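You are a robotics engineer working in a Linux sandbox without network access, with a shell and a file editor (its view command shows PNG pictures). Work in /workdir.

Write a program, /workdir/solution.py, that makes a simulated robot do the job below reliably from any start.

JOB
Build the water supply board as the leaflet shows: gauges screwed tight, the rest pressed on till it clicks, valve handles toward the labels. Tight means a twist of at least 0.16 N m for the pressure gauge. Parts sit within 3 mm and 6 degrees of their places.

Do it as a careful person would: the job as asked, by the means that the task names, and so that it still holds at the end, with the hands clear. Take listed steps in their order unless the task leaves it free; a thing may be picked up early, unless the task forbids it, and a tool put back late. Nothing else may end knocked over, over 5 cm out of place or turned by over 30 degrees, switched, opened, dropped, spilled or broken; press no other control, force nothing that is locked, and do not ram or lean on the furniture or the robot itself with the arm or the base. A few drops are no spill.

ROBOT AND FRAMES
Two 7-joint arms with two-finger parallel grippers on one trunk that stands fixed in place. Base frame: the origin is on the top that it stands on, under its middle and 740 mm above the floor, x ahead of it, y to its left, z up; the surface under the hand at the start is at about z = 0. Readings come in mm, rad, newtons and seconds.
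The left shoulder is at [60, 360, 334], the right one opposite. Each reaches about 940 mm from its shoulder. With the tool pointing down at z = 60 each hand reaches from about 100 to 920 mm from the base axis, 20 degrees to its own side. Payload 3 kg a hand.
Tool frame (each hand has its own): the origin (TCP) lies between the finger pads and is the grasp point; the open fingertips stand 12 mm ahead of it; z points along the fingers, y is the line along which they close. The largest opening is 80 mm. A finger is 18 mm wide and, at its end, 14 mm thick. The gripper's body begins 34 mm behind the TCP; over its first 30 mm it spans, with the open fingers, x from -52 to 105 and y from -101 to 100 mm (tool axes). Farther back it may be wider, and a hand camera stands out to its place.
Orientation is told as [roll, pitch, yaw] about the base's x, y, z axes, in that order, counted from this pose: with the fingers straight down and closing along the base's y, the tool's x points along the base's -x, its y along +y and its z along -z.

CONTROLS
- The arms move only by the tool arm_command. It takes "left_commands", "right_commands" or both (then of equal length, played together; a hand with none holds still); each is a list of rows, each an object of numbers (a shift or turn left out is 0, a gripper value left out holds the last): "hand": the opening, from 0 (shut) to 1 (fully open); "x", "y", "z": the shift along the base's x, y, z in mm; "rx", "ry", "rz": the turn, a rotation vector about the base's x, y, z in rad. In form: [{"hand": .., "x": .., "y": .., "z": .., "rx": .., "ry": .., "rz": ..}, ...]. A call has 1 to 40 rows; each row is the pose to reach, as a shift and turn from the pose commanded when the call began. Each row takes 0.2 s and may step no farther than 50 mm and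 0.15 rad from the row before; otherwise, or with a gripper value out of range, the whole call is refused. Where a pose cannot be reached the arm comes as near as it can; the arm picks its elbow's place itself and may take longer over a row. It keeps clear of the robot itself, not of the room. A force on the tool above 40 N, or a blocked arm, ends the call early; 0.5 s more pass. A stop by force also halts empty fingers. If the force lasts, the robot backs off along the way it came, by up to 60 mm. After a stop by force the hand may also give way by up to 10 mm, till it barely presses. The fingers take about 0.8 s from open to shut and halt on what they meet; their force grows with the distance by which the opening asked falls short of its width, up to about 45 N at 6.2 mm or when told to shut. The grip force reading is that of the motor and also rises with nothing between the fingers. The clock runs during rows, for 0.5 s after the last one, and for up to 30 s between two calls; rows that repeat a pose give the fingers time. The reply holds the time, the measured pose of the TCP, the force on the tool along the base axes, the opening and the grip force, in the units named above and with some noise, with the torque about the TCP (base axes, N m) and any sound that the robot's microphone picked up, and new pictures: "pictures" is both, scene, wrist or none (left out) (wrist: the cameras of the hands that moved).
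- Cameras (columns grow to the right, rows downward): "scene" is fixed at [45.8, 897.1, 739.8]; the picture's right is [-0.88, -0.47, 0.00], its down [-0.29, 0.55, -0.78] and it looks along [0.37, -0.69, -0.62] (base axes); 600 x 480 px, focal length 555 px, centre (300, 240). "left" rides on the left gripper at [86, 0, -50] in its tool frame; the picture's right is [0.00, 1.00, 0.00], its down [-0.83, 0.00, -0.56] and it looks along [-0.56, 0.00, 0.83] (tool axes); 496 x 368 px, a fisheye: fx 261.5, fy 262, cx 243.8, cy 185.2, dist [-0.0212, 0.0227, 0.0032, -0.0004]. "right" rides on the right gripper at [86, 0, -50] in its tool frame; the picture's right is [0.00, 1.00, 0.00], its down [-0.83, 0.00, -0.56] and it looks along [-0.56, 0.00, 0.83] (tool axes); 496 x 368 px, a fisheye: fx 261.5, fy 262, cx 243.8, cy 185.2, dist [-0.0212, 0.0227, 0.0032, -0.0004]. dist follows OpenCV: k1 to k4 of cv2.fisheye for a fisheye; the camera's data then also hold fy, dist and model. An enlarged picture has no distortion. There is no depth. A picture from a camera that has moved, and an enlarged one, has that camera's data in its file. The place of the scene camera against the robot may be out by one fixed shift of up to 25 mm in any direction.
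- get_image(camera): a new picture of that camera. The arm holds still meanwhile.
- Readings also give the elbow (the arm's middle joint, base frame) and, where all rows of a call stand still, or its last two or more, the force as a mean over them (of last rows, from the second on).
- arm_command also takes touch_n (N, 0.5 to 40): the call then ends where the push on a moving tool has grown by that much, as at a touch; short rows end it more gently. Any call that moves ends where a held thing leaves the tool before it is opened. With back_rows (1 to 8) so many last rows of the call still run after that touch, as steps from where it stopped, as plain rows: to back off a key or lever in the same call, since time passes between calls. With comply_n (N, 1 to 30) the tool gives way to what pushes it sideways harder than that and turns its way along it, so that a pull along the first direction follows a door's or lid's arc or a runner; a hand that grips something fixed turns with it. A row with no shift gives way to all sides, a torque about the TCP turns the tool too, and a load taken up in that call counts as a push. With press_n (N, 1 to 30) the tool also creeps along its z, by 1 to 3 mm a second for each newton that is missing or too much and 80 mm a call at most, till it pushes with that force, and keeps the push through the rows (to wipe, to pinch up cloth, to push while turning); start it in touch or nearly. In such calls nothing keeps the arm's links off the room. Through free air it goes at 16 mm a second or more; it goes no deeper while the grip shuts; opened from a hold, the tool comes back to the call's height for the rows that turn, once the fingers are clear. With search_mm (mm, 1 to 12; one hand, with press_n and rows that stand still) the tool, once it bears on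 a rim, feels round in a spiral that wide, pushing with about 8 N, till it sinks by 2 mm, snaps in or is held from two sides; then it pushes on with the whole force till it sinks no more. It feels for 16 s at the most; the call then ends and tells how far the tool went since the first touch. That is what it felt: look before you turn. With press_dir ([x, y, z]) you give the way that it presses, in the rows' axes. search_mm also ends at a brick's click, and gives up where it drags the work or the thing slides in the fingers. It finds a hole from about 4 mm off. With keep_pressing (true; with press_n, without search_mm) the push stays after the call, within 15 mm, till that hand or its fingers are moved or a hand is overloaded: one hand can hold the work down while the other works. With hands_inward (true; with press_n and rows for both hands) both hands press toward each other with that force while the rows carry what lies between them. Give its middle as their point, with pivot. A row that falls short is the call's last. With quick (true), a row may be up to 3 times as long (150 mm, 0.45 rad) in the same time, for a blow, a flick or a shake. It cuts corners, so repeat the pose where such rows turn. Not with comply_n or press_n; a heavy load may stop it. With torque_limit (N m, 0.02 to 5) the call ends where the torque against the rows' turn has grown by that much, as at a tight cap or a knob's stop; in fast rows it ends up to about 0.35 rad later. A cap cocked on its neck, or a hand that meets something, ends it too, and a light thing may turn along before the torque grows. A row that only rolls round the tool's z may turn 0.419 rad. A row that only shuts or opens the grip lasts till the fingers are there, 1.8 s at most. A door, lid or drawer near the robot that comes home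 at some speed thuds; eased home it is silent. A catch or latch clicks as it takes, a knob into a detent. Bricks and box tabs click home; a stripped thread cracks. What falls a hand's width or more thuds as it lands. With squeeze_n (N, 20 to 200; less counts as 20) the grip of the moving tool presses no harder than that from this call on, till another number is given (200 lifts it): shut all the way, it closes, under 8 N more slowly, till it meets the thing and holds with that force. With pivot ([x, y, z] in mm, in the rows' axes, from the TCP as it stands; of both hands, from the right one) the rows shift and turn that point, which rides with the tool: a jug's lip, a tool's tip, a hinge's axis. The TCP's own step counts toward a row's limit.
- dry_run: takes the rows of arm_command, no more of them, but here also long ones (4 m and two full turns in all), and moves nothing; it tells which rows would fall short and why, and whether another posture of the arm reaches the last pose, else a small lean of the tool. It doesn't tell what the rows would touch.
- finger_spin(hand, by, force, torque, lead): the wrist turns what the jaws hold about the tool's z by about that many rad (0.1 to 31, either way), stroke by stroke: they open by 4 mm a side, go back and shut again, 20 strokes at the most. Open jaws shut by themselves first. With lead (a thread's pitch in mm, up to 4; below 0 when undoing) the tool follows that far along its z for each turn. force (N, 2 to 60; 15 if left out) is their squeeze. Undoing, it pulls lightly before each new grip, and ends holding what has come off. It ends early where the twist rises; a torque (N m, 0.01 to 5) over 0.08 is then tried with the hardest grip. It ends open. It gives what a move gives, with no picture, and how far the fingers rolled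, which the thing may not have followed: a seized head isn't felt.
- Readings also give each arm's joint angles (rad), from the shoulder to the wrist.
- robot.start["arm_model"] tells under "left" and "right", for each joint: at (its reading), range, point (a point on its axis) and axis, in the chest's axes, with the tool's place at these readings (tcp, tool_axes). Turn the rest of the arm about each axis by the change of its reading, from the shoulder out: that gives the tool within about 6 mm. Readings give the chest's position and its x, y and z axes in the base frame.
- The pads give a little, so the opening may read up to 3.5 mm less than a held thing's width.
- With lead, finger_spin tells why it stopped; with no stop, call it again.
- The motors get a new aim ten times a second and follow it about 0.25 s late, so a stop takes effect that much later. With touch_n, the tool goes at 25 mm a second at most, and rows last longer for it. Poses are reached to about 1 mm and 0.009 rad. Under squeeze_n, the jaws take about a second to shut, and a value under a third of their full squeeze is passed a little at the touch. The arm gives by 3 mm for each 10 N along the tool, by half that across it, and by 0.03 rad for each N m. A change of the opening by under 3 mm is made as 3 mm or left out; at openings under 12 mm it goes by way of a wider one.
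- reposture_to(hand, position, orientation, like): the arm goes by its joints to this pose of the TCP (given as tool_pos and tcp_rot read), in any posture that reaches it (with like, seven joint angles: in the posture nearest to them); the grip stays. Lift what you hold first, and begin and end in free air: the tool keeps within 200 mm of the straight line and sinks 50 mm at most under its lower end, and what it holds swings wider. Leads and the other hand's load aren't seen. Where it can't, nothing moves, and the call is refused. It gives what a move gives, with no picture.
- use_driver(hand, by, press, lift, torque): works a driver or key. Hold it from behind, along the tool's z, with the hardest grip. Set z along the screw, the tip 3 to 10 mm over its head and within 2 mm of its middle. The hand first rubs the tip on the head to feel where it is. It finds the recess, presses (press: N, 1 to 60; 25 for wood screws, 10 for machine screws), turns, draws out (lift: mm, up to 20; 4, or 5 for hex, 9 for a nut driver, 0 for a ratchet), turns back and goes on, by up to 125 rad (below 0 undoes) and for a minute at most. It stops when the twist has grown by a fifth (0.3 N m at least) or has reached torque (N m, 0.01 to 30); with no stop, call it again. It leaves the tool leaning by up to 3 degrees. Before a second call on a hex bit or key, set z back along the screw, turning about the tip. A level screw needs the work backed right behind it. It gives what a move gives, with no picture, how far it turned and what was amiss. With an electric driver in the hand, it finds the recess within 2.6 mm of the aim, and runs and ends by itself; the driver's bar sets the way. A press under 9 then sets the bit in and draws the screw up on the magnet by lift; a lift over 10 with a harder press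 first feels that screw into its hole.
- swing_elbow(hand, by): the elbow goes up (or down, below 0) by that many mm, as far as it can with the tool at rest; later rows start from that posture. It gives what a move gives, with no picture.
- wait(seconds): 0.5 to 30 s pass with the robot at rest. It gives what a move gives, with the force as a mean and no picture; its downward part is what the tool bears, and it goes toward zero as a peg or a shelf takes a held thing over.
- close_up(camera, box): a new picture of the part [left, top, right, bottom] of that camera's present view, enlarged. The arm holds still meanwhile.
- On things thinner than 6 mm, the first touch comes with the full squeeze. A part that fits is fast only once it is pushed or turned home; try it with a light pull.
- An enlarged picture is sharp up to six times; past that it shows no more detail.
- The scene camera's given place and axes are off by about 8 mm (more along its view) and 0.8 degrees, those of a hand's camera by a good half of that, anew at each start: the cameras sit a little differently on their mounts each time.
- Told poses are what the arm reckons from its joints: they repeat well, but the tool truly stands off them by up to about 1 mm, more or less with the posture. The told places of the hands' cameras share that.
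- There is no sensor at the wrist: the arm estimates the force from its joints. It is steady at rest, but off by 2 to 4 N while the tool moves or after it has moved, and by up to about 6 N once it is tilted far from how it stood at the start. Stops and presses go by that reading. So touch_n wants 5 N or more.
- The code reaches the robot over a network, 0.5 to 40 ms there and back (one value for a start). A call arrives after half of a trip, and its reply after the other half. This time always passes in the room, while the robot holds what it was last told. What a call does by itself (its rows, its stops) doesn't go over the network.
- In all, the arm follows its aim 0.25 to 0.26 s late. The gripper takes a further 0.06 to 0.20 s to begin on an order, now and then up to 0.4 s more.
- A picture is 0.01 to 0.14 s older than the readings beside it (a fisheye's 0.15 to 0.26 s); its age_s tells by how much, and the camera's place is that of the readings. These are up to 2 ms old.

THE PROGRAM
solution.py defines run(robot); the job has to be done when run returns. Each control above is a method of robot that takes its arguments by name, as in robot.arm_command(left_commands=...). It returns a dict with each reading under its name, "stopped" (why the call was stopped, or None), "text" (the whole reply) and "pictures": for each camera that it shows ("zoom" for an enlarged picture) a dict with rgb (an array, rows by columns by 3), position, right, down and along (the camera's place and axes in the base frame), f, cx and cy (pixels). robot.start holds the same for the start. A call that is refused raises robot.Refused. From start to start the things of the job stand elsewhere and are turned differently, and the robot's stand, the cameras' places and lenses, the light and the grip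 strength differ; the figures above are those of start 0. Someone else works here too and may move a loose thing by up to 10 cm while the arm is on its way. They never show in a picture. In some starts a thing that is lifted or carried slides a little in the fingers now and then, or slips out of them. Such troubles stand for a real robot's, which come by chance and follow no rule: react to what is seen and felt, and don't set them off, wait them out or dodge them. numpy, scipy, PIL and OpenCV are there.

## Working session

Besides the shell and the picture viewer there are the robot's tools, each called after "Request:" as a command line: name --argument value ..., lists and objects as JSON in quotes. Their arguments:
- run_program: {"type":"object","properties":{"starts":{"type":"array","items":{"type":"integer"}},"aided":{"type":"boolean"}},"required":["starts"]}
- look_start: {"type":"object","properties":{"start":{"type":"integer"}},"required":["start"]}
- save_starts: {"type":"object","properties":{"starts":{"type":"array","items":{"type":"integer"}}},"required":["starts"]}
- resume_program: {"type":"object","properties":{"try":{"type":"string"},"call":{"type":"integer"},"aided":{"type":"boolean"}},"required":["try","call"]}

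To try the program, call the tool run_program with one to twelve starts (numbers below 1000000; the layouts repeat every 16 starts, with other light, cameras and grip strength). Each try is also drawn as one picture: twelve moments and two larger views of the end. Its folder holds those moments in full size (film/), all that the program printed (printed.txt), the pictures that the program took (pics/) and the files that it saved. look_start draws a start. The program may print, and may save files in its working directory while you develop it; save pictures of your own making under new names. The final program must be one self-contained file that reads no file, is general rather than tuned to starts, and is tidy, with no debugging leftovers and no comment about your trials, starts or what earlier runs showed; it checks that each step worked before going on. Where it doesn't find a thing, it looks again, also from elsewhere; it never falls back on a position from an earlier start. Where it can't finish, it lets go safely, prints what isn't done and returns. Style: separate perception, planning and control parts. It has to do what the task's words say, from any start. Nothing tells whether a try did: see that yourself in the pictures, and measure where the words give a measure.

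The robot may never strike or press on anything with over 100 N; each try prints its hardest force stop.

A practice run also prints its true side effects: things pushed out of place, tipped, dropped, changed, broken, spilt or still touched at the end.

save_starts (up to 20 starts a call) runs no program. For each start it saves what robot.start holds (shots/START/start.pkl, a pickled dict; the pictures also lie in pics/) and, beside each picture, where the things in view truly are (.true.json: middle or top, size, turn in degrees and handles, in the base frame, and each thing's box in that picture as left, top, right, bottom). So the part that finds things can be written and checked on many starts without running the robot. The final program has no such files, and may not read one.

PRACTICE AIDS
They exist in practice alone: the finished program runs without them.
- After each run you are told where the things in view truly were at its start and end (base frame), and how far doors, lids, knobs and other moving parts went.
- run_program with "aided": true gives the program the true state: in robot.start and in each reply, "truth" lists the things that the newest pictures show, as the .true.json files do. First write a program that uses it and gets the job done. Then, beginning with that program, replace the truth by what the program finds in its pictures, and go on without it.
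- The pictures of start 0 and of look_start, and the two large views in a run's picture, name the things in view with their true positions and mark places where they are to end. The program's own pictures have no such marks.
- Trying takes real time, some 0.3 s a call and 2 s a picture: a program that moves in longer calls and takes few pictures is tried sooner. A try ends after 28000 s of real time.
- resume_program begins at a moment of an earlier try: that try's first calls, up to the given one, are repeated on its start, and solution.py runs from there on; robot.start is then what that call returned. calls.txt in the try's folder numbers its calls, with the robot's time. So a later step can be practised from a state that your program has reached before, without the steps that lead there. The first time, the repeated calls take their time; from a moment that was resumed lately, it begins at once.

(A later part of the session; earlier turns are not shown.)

View /workdir/my/c1.png

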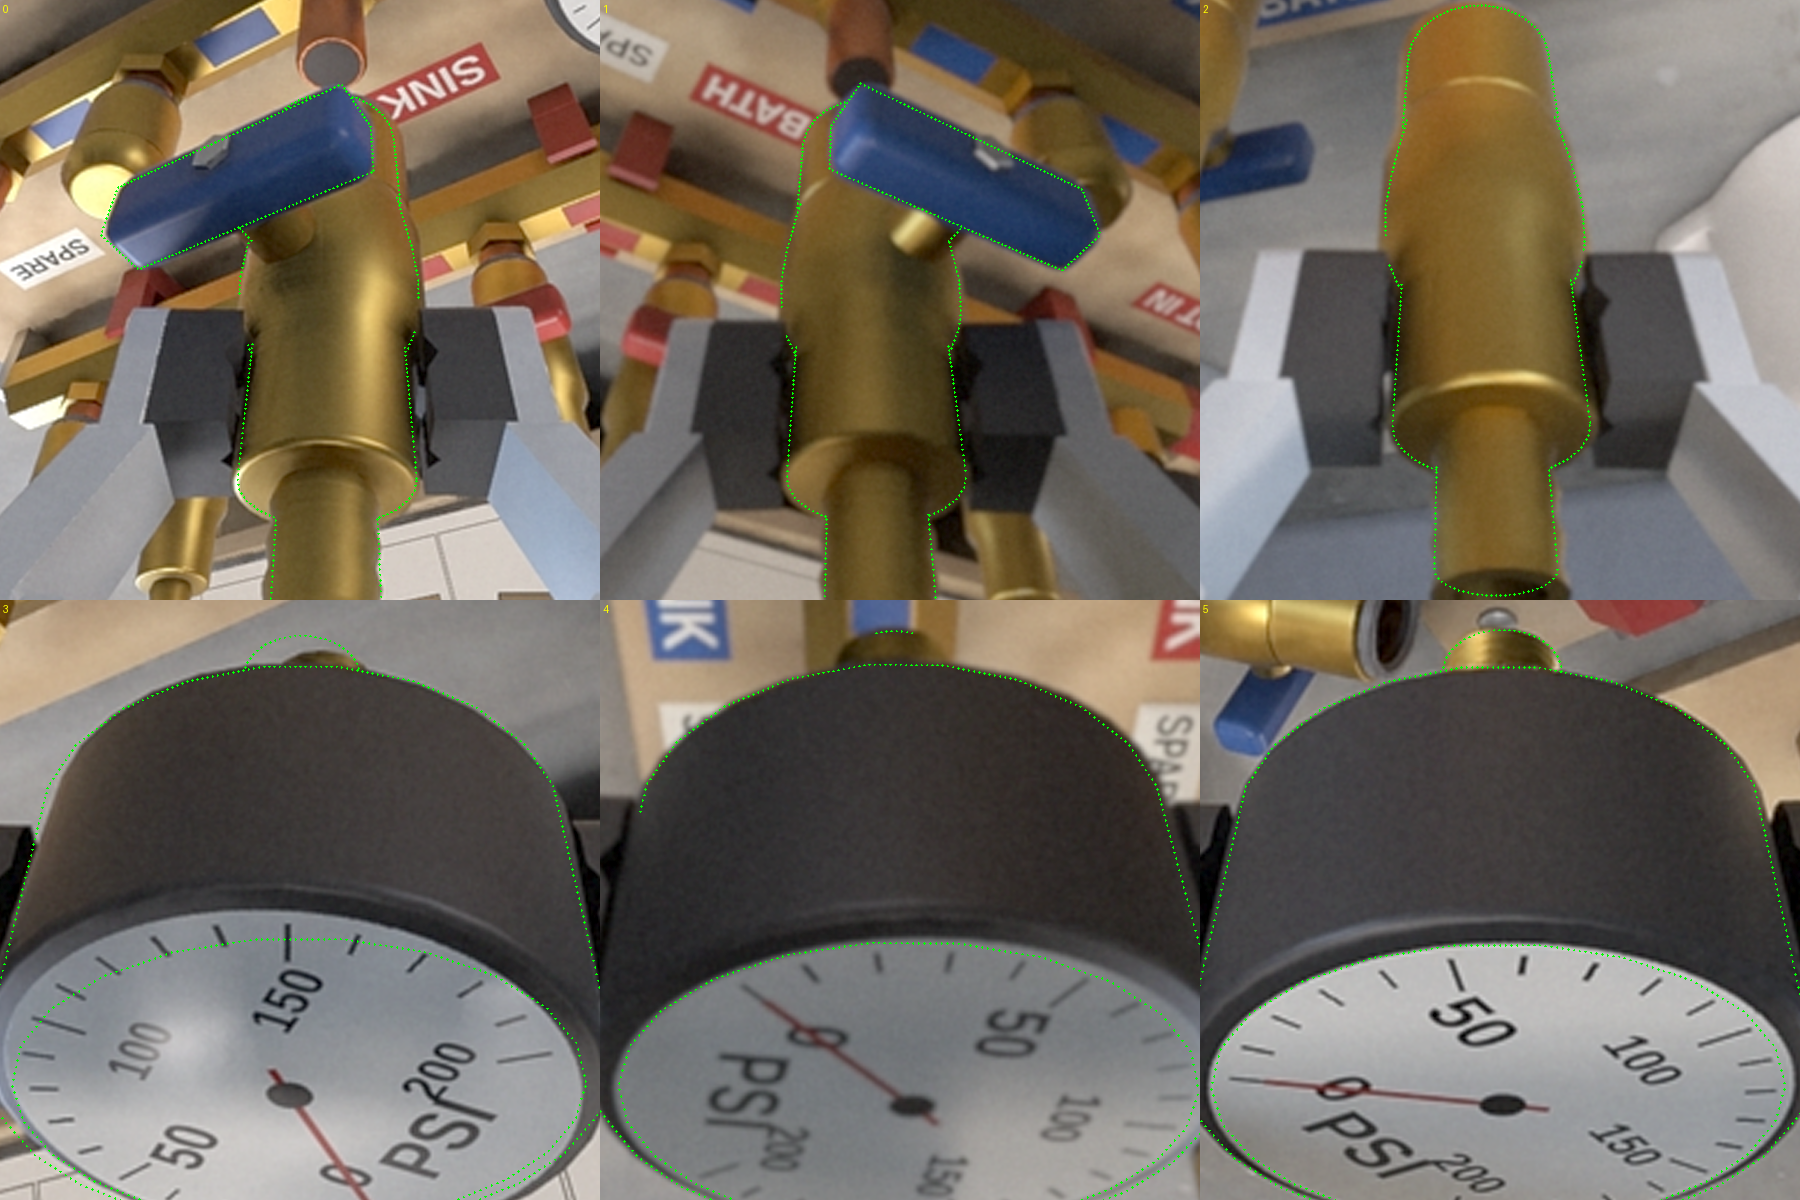

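```bash
cd /workdir; ls; wc -l src/*.py; ls dev runs | head -150
```

```text
__pycache__
dev
my
pics
runs
shots
solution.py
src
start0
    14 src/00_head.py
   167 src/10_geometry.py
   223 src/20_models.py
    80 src/25_kinematics.py
   255 src/30_vision.py
   303 src/35_perception.py
   475 src/40_planning.py
   220 src/50_control.py
   460 src/60_job.py
  2197 total
dev:
cal_off.py
data.py
ed.py
hooks.py
jb.py
k1.py
lg.py
lib.py
mk.sh
r1.py
r2.py
sheet.py
sv.py
t_b1.py
t_b2.py
t_b3.py
t_b4.py
t_b5.py
t_b6.py
t_b7.py
t_c1.py
t_c2.py
t_c3.py
t_c4.py
t_c5.py
t_c6.py
t_c7.py
t_cal.py
t_d1.py
t_g1.py
t_g2.py
t_h1.py
t_h2.py
t_j1.py
t_k.py
t_p1.py
t_p10.py
t_p11.py
t_p2.py
t_p3.py
t_p4.py
t_p5.py
t_p6.py
t_p7.py
t_p8.py
t_p9.py
t_r1.py
t_s.py
x1.py
x10.py
x11.py
x12.py
x13.py
x2.py
x3.py
x4.py
x5.py
x6.py
x7.py
x8.py
x9.py
x_base.py
x_kin.py
x_view.py
xk.py

runs:
002_start7
003_start7
004_start7
005_start7
006_start7
007_start7
008_start0
008_start5
009_start1
009_start10
009_start11
009_start12
009_start13
009_start2
009_start3
009_start4
009_start6
009_start7
009_start8
009_start9
010_start14
010_start15
011_start7
012_start7
013_start7
014_start7
015_start7
016_start7
017_start7
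018_start7
019_start7
020_start7
021_start7
022_start7
023_start0
024_start1
024_start2
024_start3
024_start4
024_start5
024_start6
024_start7
024_start8
025_start10
025_start11
025_start12
025_start13
025_start14
025_start15
025_start6
025_start9
026_start4
027_start4
028_start4
```

```bash
cd /workdir; cat src/00_head.py src/10_geometry.py src/20_models.py src/25_kinematics.py
```

```text
"""Builds the water supply board: headers into their clips, then end stops and gauges, then valves.

Lengths are in mm, angles in rad and poses are 4 x 4 matrices in the base frame.
The file runs from the general to the particular: geometry, models, perception, planning, control, job.
"""
import copy
import itertools
from dataclasses import dataclass, field, replace
from functools import lru_cache

import cv2
import numpy as np
from scipy.sparse.csgraph import dijkstra
from scipy.spatial.transform import Rotation


# ======================================================================================================
# Geometry
# ======================================================================================================

EX, EY, UP = np.eye(3)
DEG = np.pi / 180


def unit(v):
    v = np.asarray(v, float)
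    return v / (np.linalg.norm(v, axis=-1, keepdims=True) + 1e-12)


def pose(position=(0, 0, 0), axes=None):
    T = np.eye(4)
    T[:3, 3] = position
    if axes is not None:
        T[:3, :3] = axes
    return T


def shift(x=0.0, y=0.0, z=0.0):
    return pose((x, y, z))


def turn(axis, angle):
    return pose(axes=Rotation.from_rotvec(np.asarray(axis, float) * angle).as_matrix())


def nudge(six):
    """The pose of a shift and a rotation vector."""
    return pose(six[:3], Rotation.from_rotvec(six[3:6]).as_matrix())


def axes_from(z, x):
    """Axes with this z, and with x as near as can be to the given one."""
    z = unit(z)
    x = unit(x - z * np.dot(x, z))
    return np.stack([x, np.cross(z, x), z], 1)


def inverse(T):
    return pose(-T[:3, :3].T @ T[:3, 3], T[:3, :3].T)


def carry(T, points):
    """Points moved by a pose, or by each pose of a stack."""
    points = np.asarray(points, float)
    if points.ndim == 1:
        return T[..., :3, :3] @ points + T[..., :3, 3]
    return points @ np.swapaxes(T[..., :3, :3], -1, -2) + T[..., None, :3, 3]


def heading(direction):
    return np.arctan2(direction[1], direction[0])


def angle_between(a, b):
    return np.arccos(np.clip(unit(a) @ unit(b), -1, 1))


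def difference(A, B):
    """The shift and the rotation vector, in base axes, that lead from pose A to pose B."""
    return B[:3, 3] - A[:3, 3], Rotation.from_matrix(B[:3, :3] @ A[:3, :3].T).as_rotvec()


def ramp(value, low, high):
    return np.clip((value - low) / (high - low), 0, 1)


@dataclass
class Solid:
    """A convex piece: its corners give its outline, a box or a cylinder round it gives its bulk."""
    colour: str
    corners: np.ndarray
    frame: np.ndarray
    half: np.ndarray
    is_round: bool

    def moved(self, T):
        return Solid(self.colour, carry(T, self.corners), T @ self.frame, self.half, self.is_round)

    def skin(self, spacing):
        """Points spread over the surface of the bulk."""
        ticks = [np.linspace(-h, h, int(np.ceil(2 * h / spacing)) + 1) for h in self.half]
        grid = np.stack(np.meshgrid(*ticks), -1).reshape(-1, 3)
        grid = grid[np.isclose(np.abs(grid), self.half).any(1)]
        if self.is_round:
            grid[:, :2] = unit(grid[:, :2]) * np.abs(grid[:, :2]).max(1, keepdims=True)
        return carry(self.frame, grid)


def block(colour, x, y, z):
    """A box given by its extent along each axis."""
    low, high = np.array([x, y, z], float).T
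    return Solid(colour, np.array(list(itertools.product(x, y, z)), float), pose((low + high) / 2),
                 (high - low) / 2, False)


def lathe(colour, *profile, sides=24):
    """A solid of revolution about z, given by (z, radius) pairs."""
    angles = (np.arange(sides) + 0.5) * 2 * np.pi / sides
    corners = np.array([(r * np.cos(a), r * np.sin(a), z) for z, r in profile for a in angles])
    heights, radii = np.array(profile, float).T
    half = np.array([radii.max(), radii.max(), np.ptp(heights) / 2])
    return Solid(colour, corners, shift(z=heights.min() + half[2]), half, True)


class Body:
    """A union of solids."""

    def __init__(self, solids):
        self.solids = list(solids)
        self.frames = np.array([s.frame for s in self.solids]).reshape(-1, 4, 4)
        self.halves = np.array([s.half for s in self.solids]).reshape(-1, 3)
        self.is_round = np.array([s.is_round for s in self.solids], bool)
        self.centres = self.frames[:, :3, 3]

    def __add__(self, other):
        return Body(self.solids + other.solids)

    def moved(self, T):
        return Body(s.moved(T) for s in self.solids)

    def near(self, point, reach):
        gaps = np.linalg.norm(self.centres - point, axis=1) - np.linalg.norm(self.halves, axis=1)
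        return Body(itertools.compress(self.solids, gaps < reach))

    def corners(self):
        return np.concatenate([s.corners for s in self.solids])

    def skin(self, spacing):
        return np.concatenate([s.skin(spacing) for s in self.solids])

    def distance(self, points, reach=60.0):
        """The signed distance from each point to the bulk; exact up to reach."""
        flat = points.reshape(-1, 3).astype(np.float32)
        nearest = np.full(len(flat), reach, np.float32)
        extents = np.einsum('kij,kj->ki', np.abs(self.frames[:, :3, :3]), self.halves) + reach
        near = ((self.centres + extents > flat.min(0)) & (self.centres - extents < flat.max(0))).all(1)
        for k in np.flatnonzero(near):
            axes = self.frames[k, :3, :3].T.astype(np.float32)
            x, y, z = np.abs(axes @ flat.T - (axes @ self.centres[k]).astype(np.float32)[:, None])
            hx, hy, hz = self.halves[k].astype(np.float32)
            gaps = (np.hypot(x, y) - hx, z - hz) if self.is_round[k] else (x - hx, y - hy, z - hz)
            outside = np.sqrt(sum(np.maximum(g, 0) ** 2 for g in gaps))
            np.minimum(nearest, outside + np.minimum(np.maximum.reduce(gaps), 0), out=nearest)
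        return nearest.reshape(points.shape[:-1])

    def blocks(self, eye, points):
        """Whether the box round any solid lies between the eye and each point."""
        flat = points.reshape(-1, 3)
        rays = (flat - eye).astype(np.float32)
        hidden = np.zeros(len(flat), bool)
        for frame, half in zip(self.frames, self.halves):
            start = carry(inverse(frame), eye)
            if (np.abs(start) > half).any():
                steps = frame[:3, :3].T.astype(np.float32) @ rays.T + np.float32(1e-6)
                a, b = (((side * half - start).astype(np.float32)[:, None] / steps) for side in (-1, 1))
                entry, leave = np.minimum(a, b).max(0), np.maximum(a, b).min(0)
                hidden |= (entry < leave) & (entry < 1) & (entry > 0)
        return hidden.reshape(points.shape[:-1])


NOTHING = Body([])


# ======================================================================================================
# Models: the parts, the workplace and the robot
# ======================================================================================================

# A fitting's frame has its origin in the mouth (a gauge's: the end of the thread) and z along its axis.
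# A valve's handle stands out along x. A header's frame has its origin under its middle, z along the
# stubs and y toward the coloured end, like the board's.
STUB_Y = (48, -12, -72, -132)
PORT_Y = 118
STUB_TOP, PORT_TOP = 64, 46
ROW_X = {'red': 56, 'blue': -56}
VALVE_STUBS = {'red': (0, 2), 'blue': (0, 2, 3)}
BOARD_TOP, CLIP_FLOOR = 18, 30
GAUGE_PITCH, GAUGE_TORQUE = 1.4, 0.3
ALONG_X, ALONG_Y = turn(EY, np.pi / 2), turn(EX, -np.pi / 2)


def bar(colour, start, end):
    """A length of a header's octagonal bar."""
    radius = 14 / np.cos(np.pi / 8)
    return lathe(colour, (start, radius), (end, radius), sides=8).moved(shift(z=14) @ ALONG_Y)


def header_body(colour):
    cuts = (-172, -102, -42, 18, 83, 148)
    solids = [bar('brass', a, b) for a, b in zip(cuts, cuts[1:])] + [bar(colour, 148, 172)]
    solids += [block(colour, (-4, 4), (y - 10, y + 10), (28, 28.2)) for y in (83, 18, -42, -102)]
    solids.append(lathe('brass', (28, 11), (PORT_TOP, 11)).moved(shift(y=PORT_Y)))
    for y in STUB_Y:
        solids.append(lathe('brass', (28, 11.2), (34, 11.2), sides=6).moved(shift(y=y) @ turn(UP, np.pi / 6)))
        solids.append(lathe('copper', (34, 8), (62.5, 8), (STUB_TOP, 6.7)).moved(shift(y=y)))
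    return Body(solids)


SOCKET = [lathe('bore', (-0.1, 8), (0, 8)), lathe('grey', (0, 11.1), (2.4, 11.1)),
          lathe('brass', (2.4, 11.4), (3, 12), (22, 12))]


def valve_body(colour):
    return Body(SOCKET + [lathe('brass', (22, 12), (30, 13.1), (36, 13.5), (42, 13), (47, 10.8)),
                          lathe('brass', (47, 10.6), (65, 10.6)),
                          lathe('brass', (65, 5.8), (78, 5.8)),
                          lathe('brass', (13, 4), (21, 4), sides=12).moved(shift(z=36) @ ALONG_X),
                          block(colour, (21, 29), (-18.5, 18.5), (31.5, 40.5))])


STOP_BODY = Body(SOCKET + [lathe('brass', (22, 12), (26.5, 11.8), (31, 8.3))])
GAUGE_BODY = Body([lathe('brass', (0, 6.4), (13, 6.4)),
                   lathe('brass', (13, 7.6), (21, 7.6)),
                   lathe('black', (21, 23), (22, 24), (43, 24), (44, 23)),
                   lathe('white', (44, 21.5), (44.1, 21.5))])


def all_round(count, *orientations):
    return [turn(UP, yaw) @ R for R in orientations for yaw in np.arange(count) * 2 * np.pi / count]


@dataclass(eq=False)
class Kind:
    """A kind of part.

    colours says how much each colour counts in recognising it, least_score is what a match must reach,
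    rests are the ways it comes to lie and leans the turns that may come on top. The ways to hold it are (point, width): upright is that from above
    by which it is fitted, grips close across its axis and pinches along it.
    """
    name: str
    body: Body
    colours: dict
    least_score: float
    rests: list
    leans: list
    upright: tuple
    grips: list
    pinches: list
    is_round: bool = False

    def __post_init__(self):
        corners = self.body.corners()
        self.middle = (corners.min(0) + corners.max(0)) / 2
        self.radius = np.linalg.norm(corners - self.middle, axis=1).max()
        self.height = corners[:, 2].max()
        skin = self.body.skin(12)
        self.samples = skin[np.unique(np.round(skin / 16), axis=0, return_index=True)[1]]


def stretch(width, *heights):
    return [((0, 0, z), width) for z in heights]


STANDING, HEAD_DOWN = np.eye(4), turn(EY, np.pi)
HEADERS = {colour: Kind(f'{colour} header', header_body(colour), {'brass': 1, 'copper': 1, colour: 2}, 400,
                        all_round(72, STANDING), [turn(EY, roll * DEG) for roll in (0, 45, -45, 97, -97)],
                        ((0, STUB_Y[1], 49), 16), [((0, STUB_Y[1], 46), 16)], [])
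           for colour in ROW_X}
VALVES = {colour: Kind(f'{colour} valve', valve_body(colour), {'brass': 1, colour: 3}, 200,
                       all_round(24, *[turn(EY, 94 * DEG) @ turn(UP, side * 104 * DEG) for side in (1, -1)])
                       + all_round(12, STANDING),
                       [turn(EX, end + lean) for end in (0, np.pi) for lean in (0, 0.3, -0.3)],
                       ((0, 0, 58), 21.2), stretch(24, 14, 10, 6) + stretch(21.2, 56, 61) + stretch(11.6, 76),
                       [((26, y, 36), 9) for y in (-10, 10)])
          for colour in ROW_X}
STOP = Kind('end stop', STOP_BODY, {'brass': 1, 'bore': 1}, 40,
            all_round(12, ALONG_X, turn(EY, 130 * DEG)) + [STANDING, HEAD_DOWN], [],
            ((0, 0, 24), 24), stretch(24, 7, 11, 15), stretch(31, 15.5), is_round=True)
GAUGE = Kind('gauge', GAUGE_BODY, {'black': 1, 'white': 1, 'brass': 2}, 200,
             all_round(12, ALONG_X, turn(EY, 40 * DEG)) + [STANDING, HEAD_DOWN], [],
             ((0, 0, 35), 48), stretch(48, 27, 23, 32), stretch(44, 22), is_round=True)
FITTINGS = (*VALVES.values(), GAUGE, STOP)
KINDS_OF_PART = (*HEADERS.values(), *FITTINGS)


@dataclass(eq=False)
class Part:
    kind: Kind
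    pose: np.ndarray
    certainty: float = 1.0

    @property
    def body(self):
        return self.kind.body.moved(self.pose)

    @property
    def centre(self):
        return carry(self.pose, self.kind.middle)


@dataclass(eq=False)
class Place:
    """Where a part belongs: its row, and its pose and the top of what it goes on, in that row's header."""
    name: str
    kind: Kind
    row: str
    seat: np.ndarray
    rim: float


def stub_place(kind, row, k):
    return Place(f'{kind.name} on stub {k + 1} of the {row} header', kind, row,
                 shift(0, STUB_Y[k], 42.5) @ turn(UP, np.pi), STUB_TOP)


# The leaflet's steps, in its order.
STEPS = ([Place(f'{row} header', HEADERS[row], row, np.eye(4), 20) for row in ROW_X],
         [stub_place(STOP, row, k) for row in ROW_X for k in range(4) if k not in VALVE_STUBS[row]]
         + [Place(f'gauge on the {row} header', GAUGE, row, shift(0, PORT_Y, 37), PORT_TOP) for row in ROW_X],
         [stub_place(VALVES[row], row, k) for row in ROW_X for k in VALVE_STUBS[row]])
PLACES = sum(STEPS, [])
HEADER_PLACES = {place.row: place for place in STEPS[0]}


def label(colour, x, y, length):
    return block(colour, (x - 9, x + 9), (y - length / 2, y + length / 2), (BOARD_TOP + 0.4, BOARD_TOP + 0.5))


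BOARD_LABELS = Body([label(colour if k in VALVE_STUBS[colour] else 'paper', x - 42, y, 46)
                     for colour, x in ROW_X.items() for k, y in enumerate(STUB_Y)]
                    + [label(colour, x - 36, 145, 60) for colour, x in ROW_X.items()])
BOARD_BASE = Body([block('wood', (-115, 115), (-205, 205), (0, BOARD_TOP))]
                  + [block(colour, (x - 20.5, x + 20.5), (y - 8, y + 8), (BOARD_TOP, 50))
                     for colour, x in ROW_X.items() for y in (83, -102)]
                  + [block('grey', (x - 16, x + 16), (y - 4, y + 4), (BOARD_TOP, 48))
                     for x in ROW_X.values() for y in (176.4, -176.4)])
PEGBOARD_TOP = 9
PEGBOARD_PLATE = Body([block('wood', (-133, 133), (-100, 100), (0, PEGBOARD_TOP))])
PEGBOARD = PEGBOARD_PLATE + Body(
    lathe('wood', (PEGBOARD_TOP, radius), (21, radius), sides=12).moved(shift(x, y))
    for x, radius, ys in ((-99, 7, (-66, 0, 66)), (-33, 7, (0, 66)), (33, 7, (-66, 0, 66)), (99, 16, (-66, 66)))
    for y in ys)

# The bench in the board's frame: the leaflet on its plinth, with room for how it may stand on it.
BENCH_LOW, BENCH_HIGH = np.array([-390, -620]), np.array([460, 620])
BENCH_TOP = Body([block('', (-390, 460), (-620, 620), (-40, 0))])
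LEAFLET = Body([block('grey', (208, 415), (-225, 225), (0, 62))]
               + [block('grey', (-10, 110), (-228, 228), (0, 300)).moved(shift(221, 0, 62) @ turn(EY, 27 * DEG))])
NEXT_BENCH = Body([block('grey', (520, 1200), (-1000, 1000), (0, 400))])


FINGERTIP = 12
OPEN_PADS = Body(block('black', (-8.8, 8.8), ys, (-4.6, 10.2)) for ys in ((-49.7, -40.3), (40.3, 49.7)))


def hand_body(opening):
    """The hand in the tool frame, the four solids of its fingers first."""
    solids = []
    for side in (1, -1):
        def across(a, b):
            return sorted((side * (opening / 2 + a), side * (opening / 2 + b)))
        solids += [block('grey', (-9, 9), across(0, 15), (-7, 12)), block('grey', (-11, 11), across(9, 26), (-34, -7))]
    return Body(solids + [block('grey', (-18, 18), (-101, 101), (-50, -34)),
                          block('grey', (-31, 31), (-102, 102), (-110, -50)),
                          block('grey', (-52, -24), (-19, 19), (-78, -38)),
                          block('grey', (66, 105), (-17, 17), (-84, -43)),
                          block('grey', (28, 90), (-17, 17), (-104, -72))])


# Each arm in Craig's convention, its joint ranges, and balls (x, y, z, radius) that cover each link.
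HANDS = ('left', 'right')
SIDE = {'left': 1, 'right': -1}
OTHER = {'left': 'right', 'right': 'left'}
LINK_LENGTH = (0, 0, 0, 82.5, -82.5, 0, 88)
LINK_OFFSET = (334, 0, 316, 0, 384, 0, 0)
LINK_TWIST = np.array([0, -90, 90, 90, -90, 90, 90]) * DEG
JOINT_ZERO = np.array([0, 0, 0, 0, 0, np.pi, 0])
JOINT_LOW = np.array([-2.862, -1.727, -2.862, 0.105, -2.862, -0.575, -3.647])
JOINT_HIGH = np.array([2.862, 1.727, 2.862, 3.036, 2.862, 3.124, 2.076])
FLANGE_TO_TOOL = shift(z=207.3) @ turn(UP, np.pi)
LINK_BALLS = {
    2: [(0, 0, 65, 65), (0, 0, -65, 65), (0, -90, 0, 65), (0, -160, 0, 62)],
    3: [(0, 0, -80, 62), (30, 0, -30, 62), (82, 50, 0, 62), (82, -50, 0, 62)],
    4: [(-50, 45, 0, 62), (-82, 95, 0, 62)],
    5: [(0, 0, -220, 62), (0, 0, -165, 70), (0, 70, -110, 45), (0, -70, -110, 45), (0, 80, -55, 45),
        (0, -80, -55, 45), (0, 70, 0, 60), (0, -70, 0, 60)],
    6: [(0, 0, 0, 60), (88, 35, 0, 58), (88, -15, 0, 58)],
    7: [(0, 0, 70, 52), (0, 55, 72, 38), (0, -55, 72, 38)],
    8: [(0, y, z, radius) for y in (-80, -40, 0, 40, 80) for z, radius in ((-82, 42), (-52, 30))]
       + [(-38, 0, -58, 28), (86, 0, -62, 30), (55, 0, -88, 28)]
       + [(0, y, -6, 24) for y in (-48, -16, 16, 48)]}
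MAST = Body([block('grey', (-110, 48), (-32, 32), (0, 1000)), lathe('grey', (0, 50), (40, 50))])
ARM_FOOT = Body([lathe('grey', (0, 74), (70, 74)), lathe('grey', (70, 64), (280, 64)),
                 lathe('grey', (200, 80), (395, 80)), block('grey', (-160, 20), (-95, 95), (0, 25)),
                 block('grey', (-160, 0), (-75, 75), (25, 130))])


# ======================================================================================================
# Kinematics
# ======================================================================================================

def link(joint, angle):
    """The pose of a link in the one before it, for each angle."""
    angle = np.asarray(angle, float)
    c, s, zero = np.cos(angle), np.sin(angle), np.zeros(angle.shape)
    ct, st, offset = np.cos(LINK_TWIST[joint]), np.sin(LINK_TWIST[joint]), LINK_OFFSET[joint]
    entries = [c, -s, zero, zero + LINK_LENGTH[joint], s * ct, c * ct, zero - st, zero - st * offset,
               s * st, c * st, zero + ct, zero + ct * offset, zero, zero, zero, zero + 1]
    return np.stack(entries, -1).reshape(angle.shape + (4, 4))


def joint_signs(hand):
    return np.where(np.arange(7) % 2, (1, 1, 1, -1, 1, -1, 1), -SIDE[hand])


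def arm_base(hand):
    return shift(60, 360 * SIDE[hand])


def link_poses(hand, joints):
    """The poses of the base, the seven links and the tool."""
    angles = joints * joint_signs(hand) + JOINT_ZERO
    poses = [arm_base(hand)]
    for joint in range(7):
        poses.append(poses[-1] @ link(joint, angles[..., joint]))
    return poses + [poses[-1] @ FLANGE_TO_TOOL]


def tool_pose(hand, joints):
    return link_poses(hand, joints)[-1]


def postures(hand, T, count=48):
    """Joint angles that bring the tool to a pose, in closed form for a spread of last-joint angles."""
    last = np.linspace(JOINT_LOW[6], JOINT_HIGH[6], count + 2)[1:-1] * -SIDE[hand]
    wrist = inverse(arm_base(hand)) @ T @ inverse(FLANGE_TO_TOOL) @ np.linalg.inv(link(6, last))
    shoulder = np.einsum('nji,nj->ni', wrist[:, :3, :3], LINK_OFFSET[0] * UP - wrist[:, :3, 3])
    upper, lower, crank = LINK_OFFSET[2], LINK_OFFSET[4], LINK_LENGTH[3]
    a, b = np.hypot(upper, crank), np.hypot(lower, crank)
    found = []
    with np.errstate(invalid='ignore'):
        elbow = (np.arccos((a * a + b * b - (shoulder ** 2).sum(1)) / (2 * a * b))
                 + np.arctan2(upper, crank) + np.arctan2(lower, crank) - 2 * np.pi)
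        seen = carry(np.linalg.inv(link(3, np.nan_to_num(elbow)) @ link(4, 0.0)), -upper * UP)
        rise = np.arcsin(seen[:, 2] / np.hypot(shoulder[:, 0], shoulder[:, 1]))
    for sixth in np.array([rise, np.pi - rise]) - heading(shoulder.T):
        fifth = heading(seen.T) - heading(np.einsum('nij,nj->in', link(5, sixth)[:, :3, :3], shoulder))
        R = wrist[:, :3, :3] @ (link(3, elbow) @ link(4, fifth) @ link(5, sixth))[:, :3, :3].transpose(0, 2, 1)
        for k in (1, -1):
            found.append(np.stack([np.arctan2(k * R[:, 1, 2], k * R[:, 0, 2]), k * np.arccos(R[:, 2, 2].clip(-1, 1)),
                                   np.arctan2(k * R[:, 2, 1], -k * R[:, 2, 0]), elbow, fifth, sixth, last], 1))
    joints = ((np.concatenate(found) - JOINT_ZERO) * joint_signs(hand) - JOINT_LOW) % (2 * np.pi) + JOINT_LOW
    return joints[(joints <= JOINT_HIGH).all(1)]


BALL_RADII = np.array([ball[3] for balls in LINK_BALLS.values() for ball in balls], float)
BALL_LINKS = np.array([index for index, balls in LINK_BALLS.items() for _ in balls])


def ball_centres(hand, joints):
    poses = link_poses(hand, joints)
    return np.concatenate([carry(poses[index], np.array(balls)[:, :3]) for index, balls in LINK_BALLS.items()], -2)


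def arm_body(hand, joints):
    """The links of an arm, without the hand."""
    balls = zip(ball_centres(hand, joints)[BALL_LINKS < 8], BALL_RADII)
    return Body(lathe('grey', (-r, 0.45 * r), (-0.4 * r, r), (0.4 * r, r), (r, 0.45 * r), sides=8).moved(pose(centre))
                for centre, r in balls)


FINGERS_DOWN = turn(EY, np.pi)
CAMERA_MOUNT = pose((86, 0, -50), axes_from((-0.562, 0, 0.827), EY))
FEET = {hand: ARM_FOOT.moved(arm_base(hand)) for hand in HANDS}
TRUNK = MAST + FEET['left'] + FEET['right']
```

```bash
cd /workdir; cat src/30_vision.py
```

```text
# ======================================================================================================
# Perception: pictures, colours and the fitting of models
# ======================================================================================================

@dataclass
class Calibration:
    """What is learnt about a camera: how it sits off its mount, and its colour cast."""
    offset: np.ndarray = field(default_factory=lambda: np.zeros(6))
    cast: np.ndarray = field(default_factory=lambda: np.zeros(3))


class View:
    """A hand camera's picture, with the tool's pose at the time, and the robot as it then stood in the way."""

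    def __init__(self, picture, tool, calibration, cover=NOTHING):
        self.rgb = np.ascontiguousarray(picture['rgb'])
        self.tool, self.calibration, self.cover = tool, calibration, cover
        self.focal = np.array([picture['f'], picture.get('fy', picture['f'])], float)
        self.middle = np.array([picture['cx'], picture['cy']], float) - 0.5
        self.lens = picture.get('dist') if picture.get('model') == 'fisheye' else None
        self.size = np.array(self.rgb.shape[1::-1])
        self.level = np.log(np.median(self.rgb[::4, ::4, 1]) + 6.0)
        self.update()

    def update(self):
        self.frame = self.tool @ CAMERA_MOUNT @ nudge(self.calibration.offset)
        self.eye = self.frame[:3, 3]

    def uncovered(self):
        view = copy.copy(self)
        view.cover = NOTHING
        return view

    def project(self, points):
        q = (points - self.eye) @ self.frame[:3, :3]
        if self.lens is None:
            return q[..., :2] / np.maximum(q[..., 2:], 1e-3) * self.focal + self.middle
        angle = np.minimum(np.arctan2(np.linalg.norm(q[..., :2], axis=-1), q[..., 2]), 1.6)
        radius = angle * np.polyval([*self.lens[::-1], 1], angle ** 2)
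        return unit(q[..., :2]) * radius[..., None] * self.focal + self.middle

    def shows(self, points, border=2):
        uv = self.project(points)
        return ((uv >= border) & (uv <= self.size - 1 - border)).all(-1)

    def hides(self, points):
        return self.cover.blocks(self.eye, points)

    def grain(self, point):
        """The size of a pixel at that point."""
        return np.linalg.norm(point - self.eye) / self.focal[0]

    def sample(self, points, blur=0.0):
        """The colours at a two-dimensional array of points, blurred by so many pixels."""
        uv = self.project(points).astype(np.float32)
        rgb = cv2.GaussianBlur(self.rgb, (0, 0), blur) if blur > 0.5 else self.rgb
        return cv2.remap(rgb, uv[..., 0], uv[..., 1], cv2.INTER_LINEAR, borderMode=cv2.BORDER_REPLICATE)

    def colours(self, points, blur=0.0):
        return classify(self.sample(points, blur), self.calibration.cast, self.level)


def classify(rgb, cast, level):
    """How much each pixel looks like each material, from 0 to 1."""
    logs = np.log(rgb + np.float32(6)) - cast.astype(np.float32)
    red, yellow = logs[..., 0] - logs[..., 1], logs[..., 1] - logs[..., 2]
    light = logs[..., 1] - np.float32(level)
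    glare = ramp(rgb[..., 0].astype(np.float32), 235, 252)
    plain = ramp(np.hypot(red, yellow), 0.45, 0.2)
    brass = ramp(yellow - red + 0.15 * glare, 0.18, 0.42) * ramp(yellow + 0.3 * glare, 0.3, 0.5)
    return {'brass': brass,
            'bore': np.maximum(brass, ramp(light, -0.4, -1.0)),
            'copper': ramp(red, 0.3, 0.45) * ramp(yellow, 0.12, 0.3) * ramp(yellow - red, 0.35, 0.15),
            'red': ramp(red - 0.8 * yellow, 0.2, 0.5),
            'blue': ramp(-red - yellow, 0.25, 0.55),
            'wood': ramp(red + yellow, 0.15, 0.35) * ramp(red + yellow, 0.95, 0.7),
            'black': ramp(light, 0.0, -0.9) * plain,
            'white': ramp(light, -0.1, 0.5) * plain,
            'paper': ramp(red + yellow, 0.42, 0.12)}


def outlines(body, eye, project):
    """The solids from far to near, boards first, each with the corners on its outline and their projections."""
    found = []
    depth = np.linalg.norm(body.centres - eye, axis=1) + [1e4 * (s.colour == 'wood') for s in body.solids]
    for k in np.argsort(-depth):
        solid = body.solids[k]
        flat = project(solid.corners)
        hull = cv2.convexHull(flat.astype(np.float32), returnPoints=False)[:, 0]
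        found.append((solid, solid.corners[hull], flat[hull]))
    return found


def outline_points(body, others, view, spacing):
    """Points on the visible colour edges of a body: place, outward direction, colours inside and outside."""
    ahead = body.centres.mean(0) - view.eye
    axes = axes_from(ahead, view.frame[:3, 0])

    def project(points):
        q = (points - view.eye) @ axes
        return q[:, :2] / np.maximum(q[:, 2:], 1.0) * np.linalg.norm(ahead)

    drawn = outlines(body + others, view.eye, project)
    own = {id(solid) for solid in body.solids}
    points, outward, owner = [], [], []
    for k, (solid, corners, flat) in enumerate(drawn):
        if id(solid) in own and solid.colour != 'grey':
            run = np.cumsum(np.linalg.norm(np.roll(flat, -1, 0) - flat, axis=1))
            marks = np.arange(spacing / 2, run[-1], spacing)
            side = np.searchsorted(run, marks)
            part = (run[side] - marks) / np.diff(run, prepend=0)[side]
            start, end = corners[side], corners[(side + 1) % len(corners)]
            points.append(end + (start - end) * part[:, None])
            outward.append(unit(np.cross(end - start, points[-1] - view.eye)))
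            owner += [k] * len(marks)
    points, outward, owner = np.concatenate(points), np.concatenate(outward), np.array(owner)
    probes = project(np.concatenate([points - 0.2 * outward, points + 0.7 * outward]))
    front = np.full(len(probes), -1)
    for k, (_, _, flat) in enumerate(drawn):
        sides = np.roll(flat, -1, 0) - flat
        normals = np.stack([sides[:, 1], -sides[:, 0]], 1)
        front[(probes @ normals.T <= (normals * flat).sum(1)).all(1)] = k
    inner, outer = front.reshape(2, -1)
    names = np.array([solid.colour for solid, _, _ in drawn] + [''])
    keep = (inner <= owner) & (outer < owner) & (names[outer] != names[owner]) & view.shows(points, 4)
    keep &= ~view.hides(points)
    return points[keep], outward[keep], names[owner[keep]], names[outer[keep]]


@dataclass
class Edges:
    """Outline points of a model, and where a picture shows the matching edges."""
    view: View
    points: np.ndarray
    pixels: np.ndarray
    normals: np.ndarray
    strength: np.ndarray
    noise: float

    def misfit(self, motion):
        """How far each point lies from its edge once the model has made this motion."""
        return ((self.view.project(carry(motion, self.points)) - self.pixels) * self.normals).sum(1)


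def find_edges(body, others, view, span, spacing):
    """Looks for the edge of each outline point within span of it."""
    grain = view.grain(body.centres.mean(0))
    points, outward, inside, outside = outline_points(body, others, view, max(spacing, 1.5 * grain))
    if len(points) < 6:
        return None
    step, width = max(0.5 * grain, span / 12), 4
    count = int(np.ceil(span / step)) + 1
    offsets = np.arange(0.5 - count - width, count + width) * step
    seen = view.colours(points[:, None] + outward[:, None] * offsets[:, None], max(0.6, 0.6 * step / grain))
    profile = np.zeros((len(points), len(offsets)), np.float32)
    for colour, likeness in seen.items():
        profile[inside == colour] += likeness[inside == colour]
        profile[outside == colour] -= likeness[outside == colour]
    profile[np.isin(outside, list(seen))] /= 2
    kernel = np.array([[0.15, 0.25, 0.3, 0.3, -0.3, -0.3, -0.25, -0.15]], np.float32)
    drop = cv2.filter2D(profile, -1, kernel)[:, width:width + 2 * count + 1]
    places = np.arange(-count, count + 1) * step
    best = np.argmax((drop * (1 - 0.3 * (places / places[-1]) ** 2))[:, 1:-1], 1) + 1
    before, peak, after = (drop[np.arange(len(best)), best + k] for k in (-1, 0, 1))
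    between = np.clip(0.5 * (after - before) / np.maximum(2 * peak - before - after, 1e-3), -1, 1)
    edge = points + outward * (places[best] + between * step)[:, None]
    along = np.cross(outward, unit(points - view.eye))
    pixels = view.project(edge)
    tangent, across = view.project(edge + along) - pixels, view.project(edge + outward) - pixels
    normals = np.stack([tangent[:, 1], -tangent[:, 0]], 1)
    normals /= (normals * across).sum(1, keepdims=True)
    return Edges(view, points, pixels, normals, np.clip(peak, 0, 1), np.hypot(0.3, 0.5 * grain))


def solve(misfit, weights, scale, start, spread, rounds=3):
    """Robust Gauss-Newton steps from start; spread says how far each unknown is expected from zero."""
    x, deltas = start.copy(), np.diag(np.minimum(spread, 1.0) * 1e-3)
    slope = np.stack([(misfit(x + d) - misfit(x)) / d.sum() for d in deltas], 1)
    for _ in range(rounds):
        residual = misfit(x)
        w = weights / (1 + (residual / scale) ** 2)
        x -= np.linalg.solve(slope.T * w @ slope + np.diag(spread ** -2.0),
                             slope.T @ (w * residual) + x / spread ** 2)
    return x


def edge_weights(edges, span):
    """The weight of each edge, and the misfit at which it counts half."""
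    weights = np.concatenate([ramp(e.strength, 0.1, 0.6) / e.noise ** 2 / 6 for e in edges])
    scale = np.concatenate([np.full(len(e.points), max(e.noise, span / 4)) for e in edges])
    return weights, scale


def agreement(edges, motion):
    """The share of the outline that the picture confirms."""
    close = ramp(np.abs(edges.misfit(motion)), 3 * edges.noise + 0.3, edges.noise + 0.3)
    return float(np.mean(close * ramp(edges.strength, 0.1, 0.4)))


def fit_pose(body, T, views, others, spread, spans=(6, 4, 2.5, 1.5), axes=None):
    """Fits a body to the edges in the views, starting at pose T.

    spread is the leeway along and about the given axes (else the base's), about the body's middle.
    Several views may each be a little off, as the arms are. Returns the pose and how well the views agree.
    """
    pivot = pose(carry(T, body.centres.mean(0)), axes)
    local = inverse(pivot) @ T
    spacing = max(1.5, np.ptp(body.corners(), axis=0).max() / 60)
    spread = np.r_[spread, np.full(2 * len(views), 0.3 if len(views) > 1 else 0.001)]

    def placed(x, k):
        return pose(views[k].frame[:3, :2] @ x[6 + 2 * k:8 + 2 * k]) @ pivot @ nudge(x) @ local

    x, score = np.zeros(len(spread)), 0.0
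    for span in spans:
        found = {k: find_edges(body.moved(placed(x, k)), others, view, span, spacing) for k, view in enumerate(views)}
        edges = {k: e for k, e in found.items() if e}
        if not edges:
            break
        back = {k: inverse(placed(x, k)) for k in edges}
        x = solve(lambda y: np.concatenate([e.misfit(placed(y, k) @ back[k]) for k, e in edges.items()]),
                  *edge_weights(edges.values(), span), x, spread)
        score = np.average([agreement(e, placed(x, k) @ back[k]) for k, e in edges.items()],
                           weights=[len(e.points) for e in edges.values()])
    return pivot @ nudge(x) @ local, score


class Plan:
    """A square of a level plane, as a grid on which pictures and models are compared."""

    def __init__(self, centre, half, step):
        self.centre, self.step, self.count = np.asarray(centre, float), step, int(np.ceil(half / step))
        ticks = np.arange(-self.count, self.count + 1) * step
        self.points = self.centre + np.stack([*np.meshgrid(ticks, ticks), np.zeros((len(ticks),) * 2)], -1)

    def cell(self, points, eye):
        """Where the rays from the eye through the points meet the grid, in cells from its middle."""
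        rays = points - eye
        hits = eye[:2] + rays[..., :2] * (self.centre[2] - eye[2]) / np.minimum(rays[..., 2:], -1.0)
        return (hits - self.centre[:2]) / self.step

    def draw(self, body, eye, palette, count=None):
        """A picture of a body on the grid, with a channel for each colour of the palette."""
        count = self.count if count is None else count
        canvas = np.zeros((2 * count + 1, 2 * count + 1, len(palette)), np.uint8)
        for solid, _, flat in outlines(body, eye, lambda points: self.cell(points, eye)):
            paint = [1 if solid.colour == colour or colour == 'any' else 0 for colour in palette]
            cv2.fillConvexPoly(canvas, np.round(np.clip(flat + count, -2000, 2000) * 16).astype(np.int32),
                               paint, shift=4)
        return canvas

    def colours(self, view):
        return view.colours(self.points, 0.4 * self.step / view.grain(self.centre))
```

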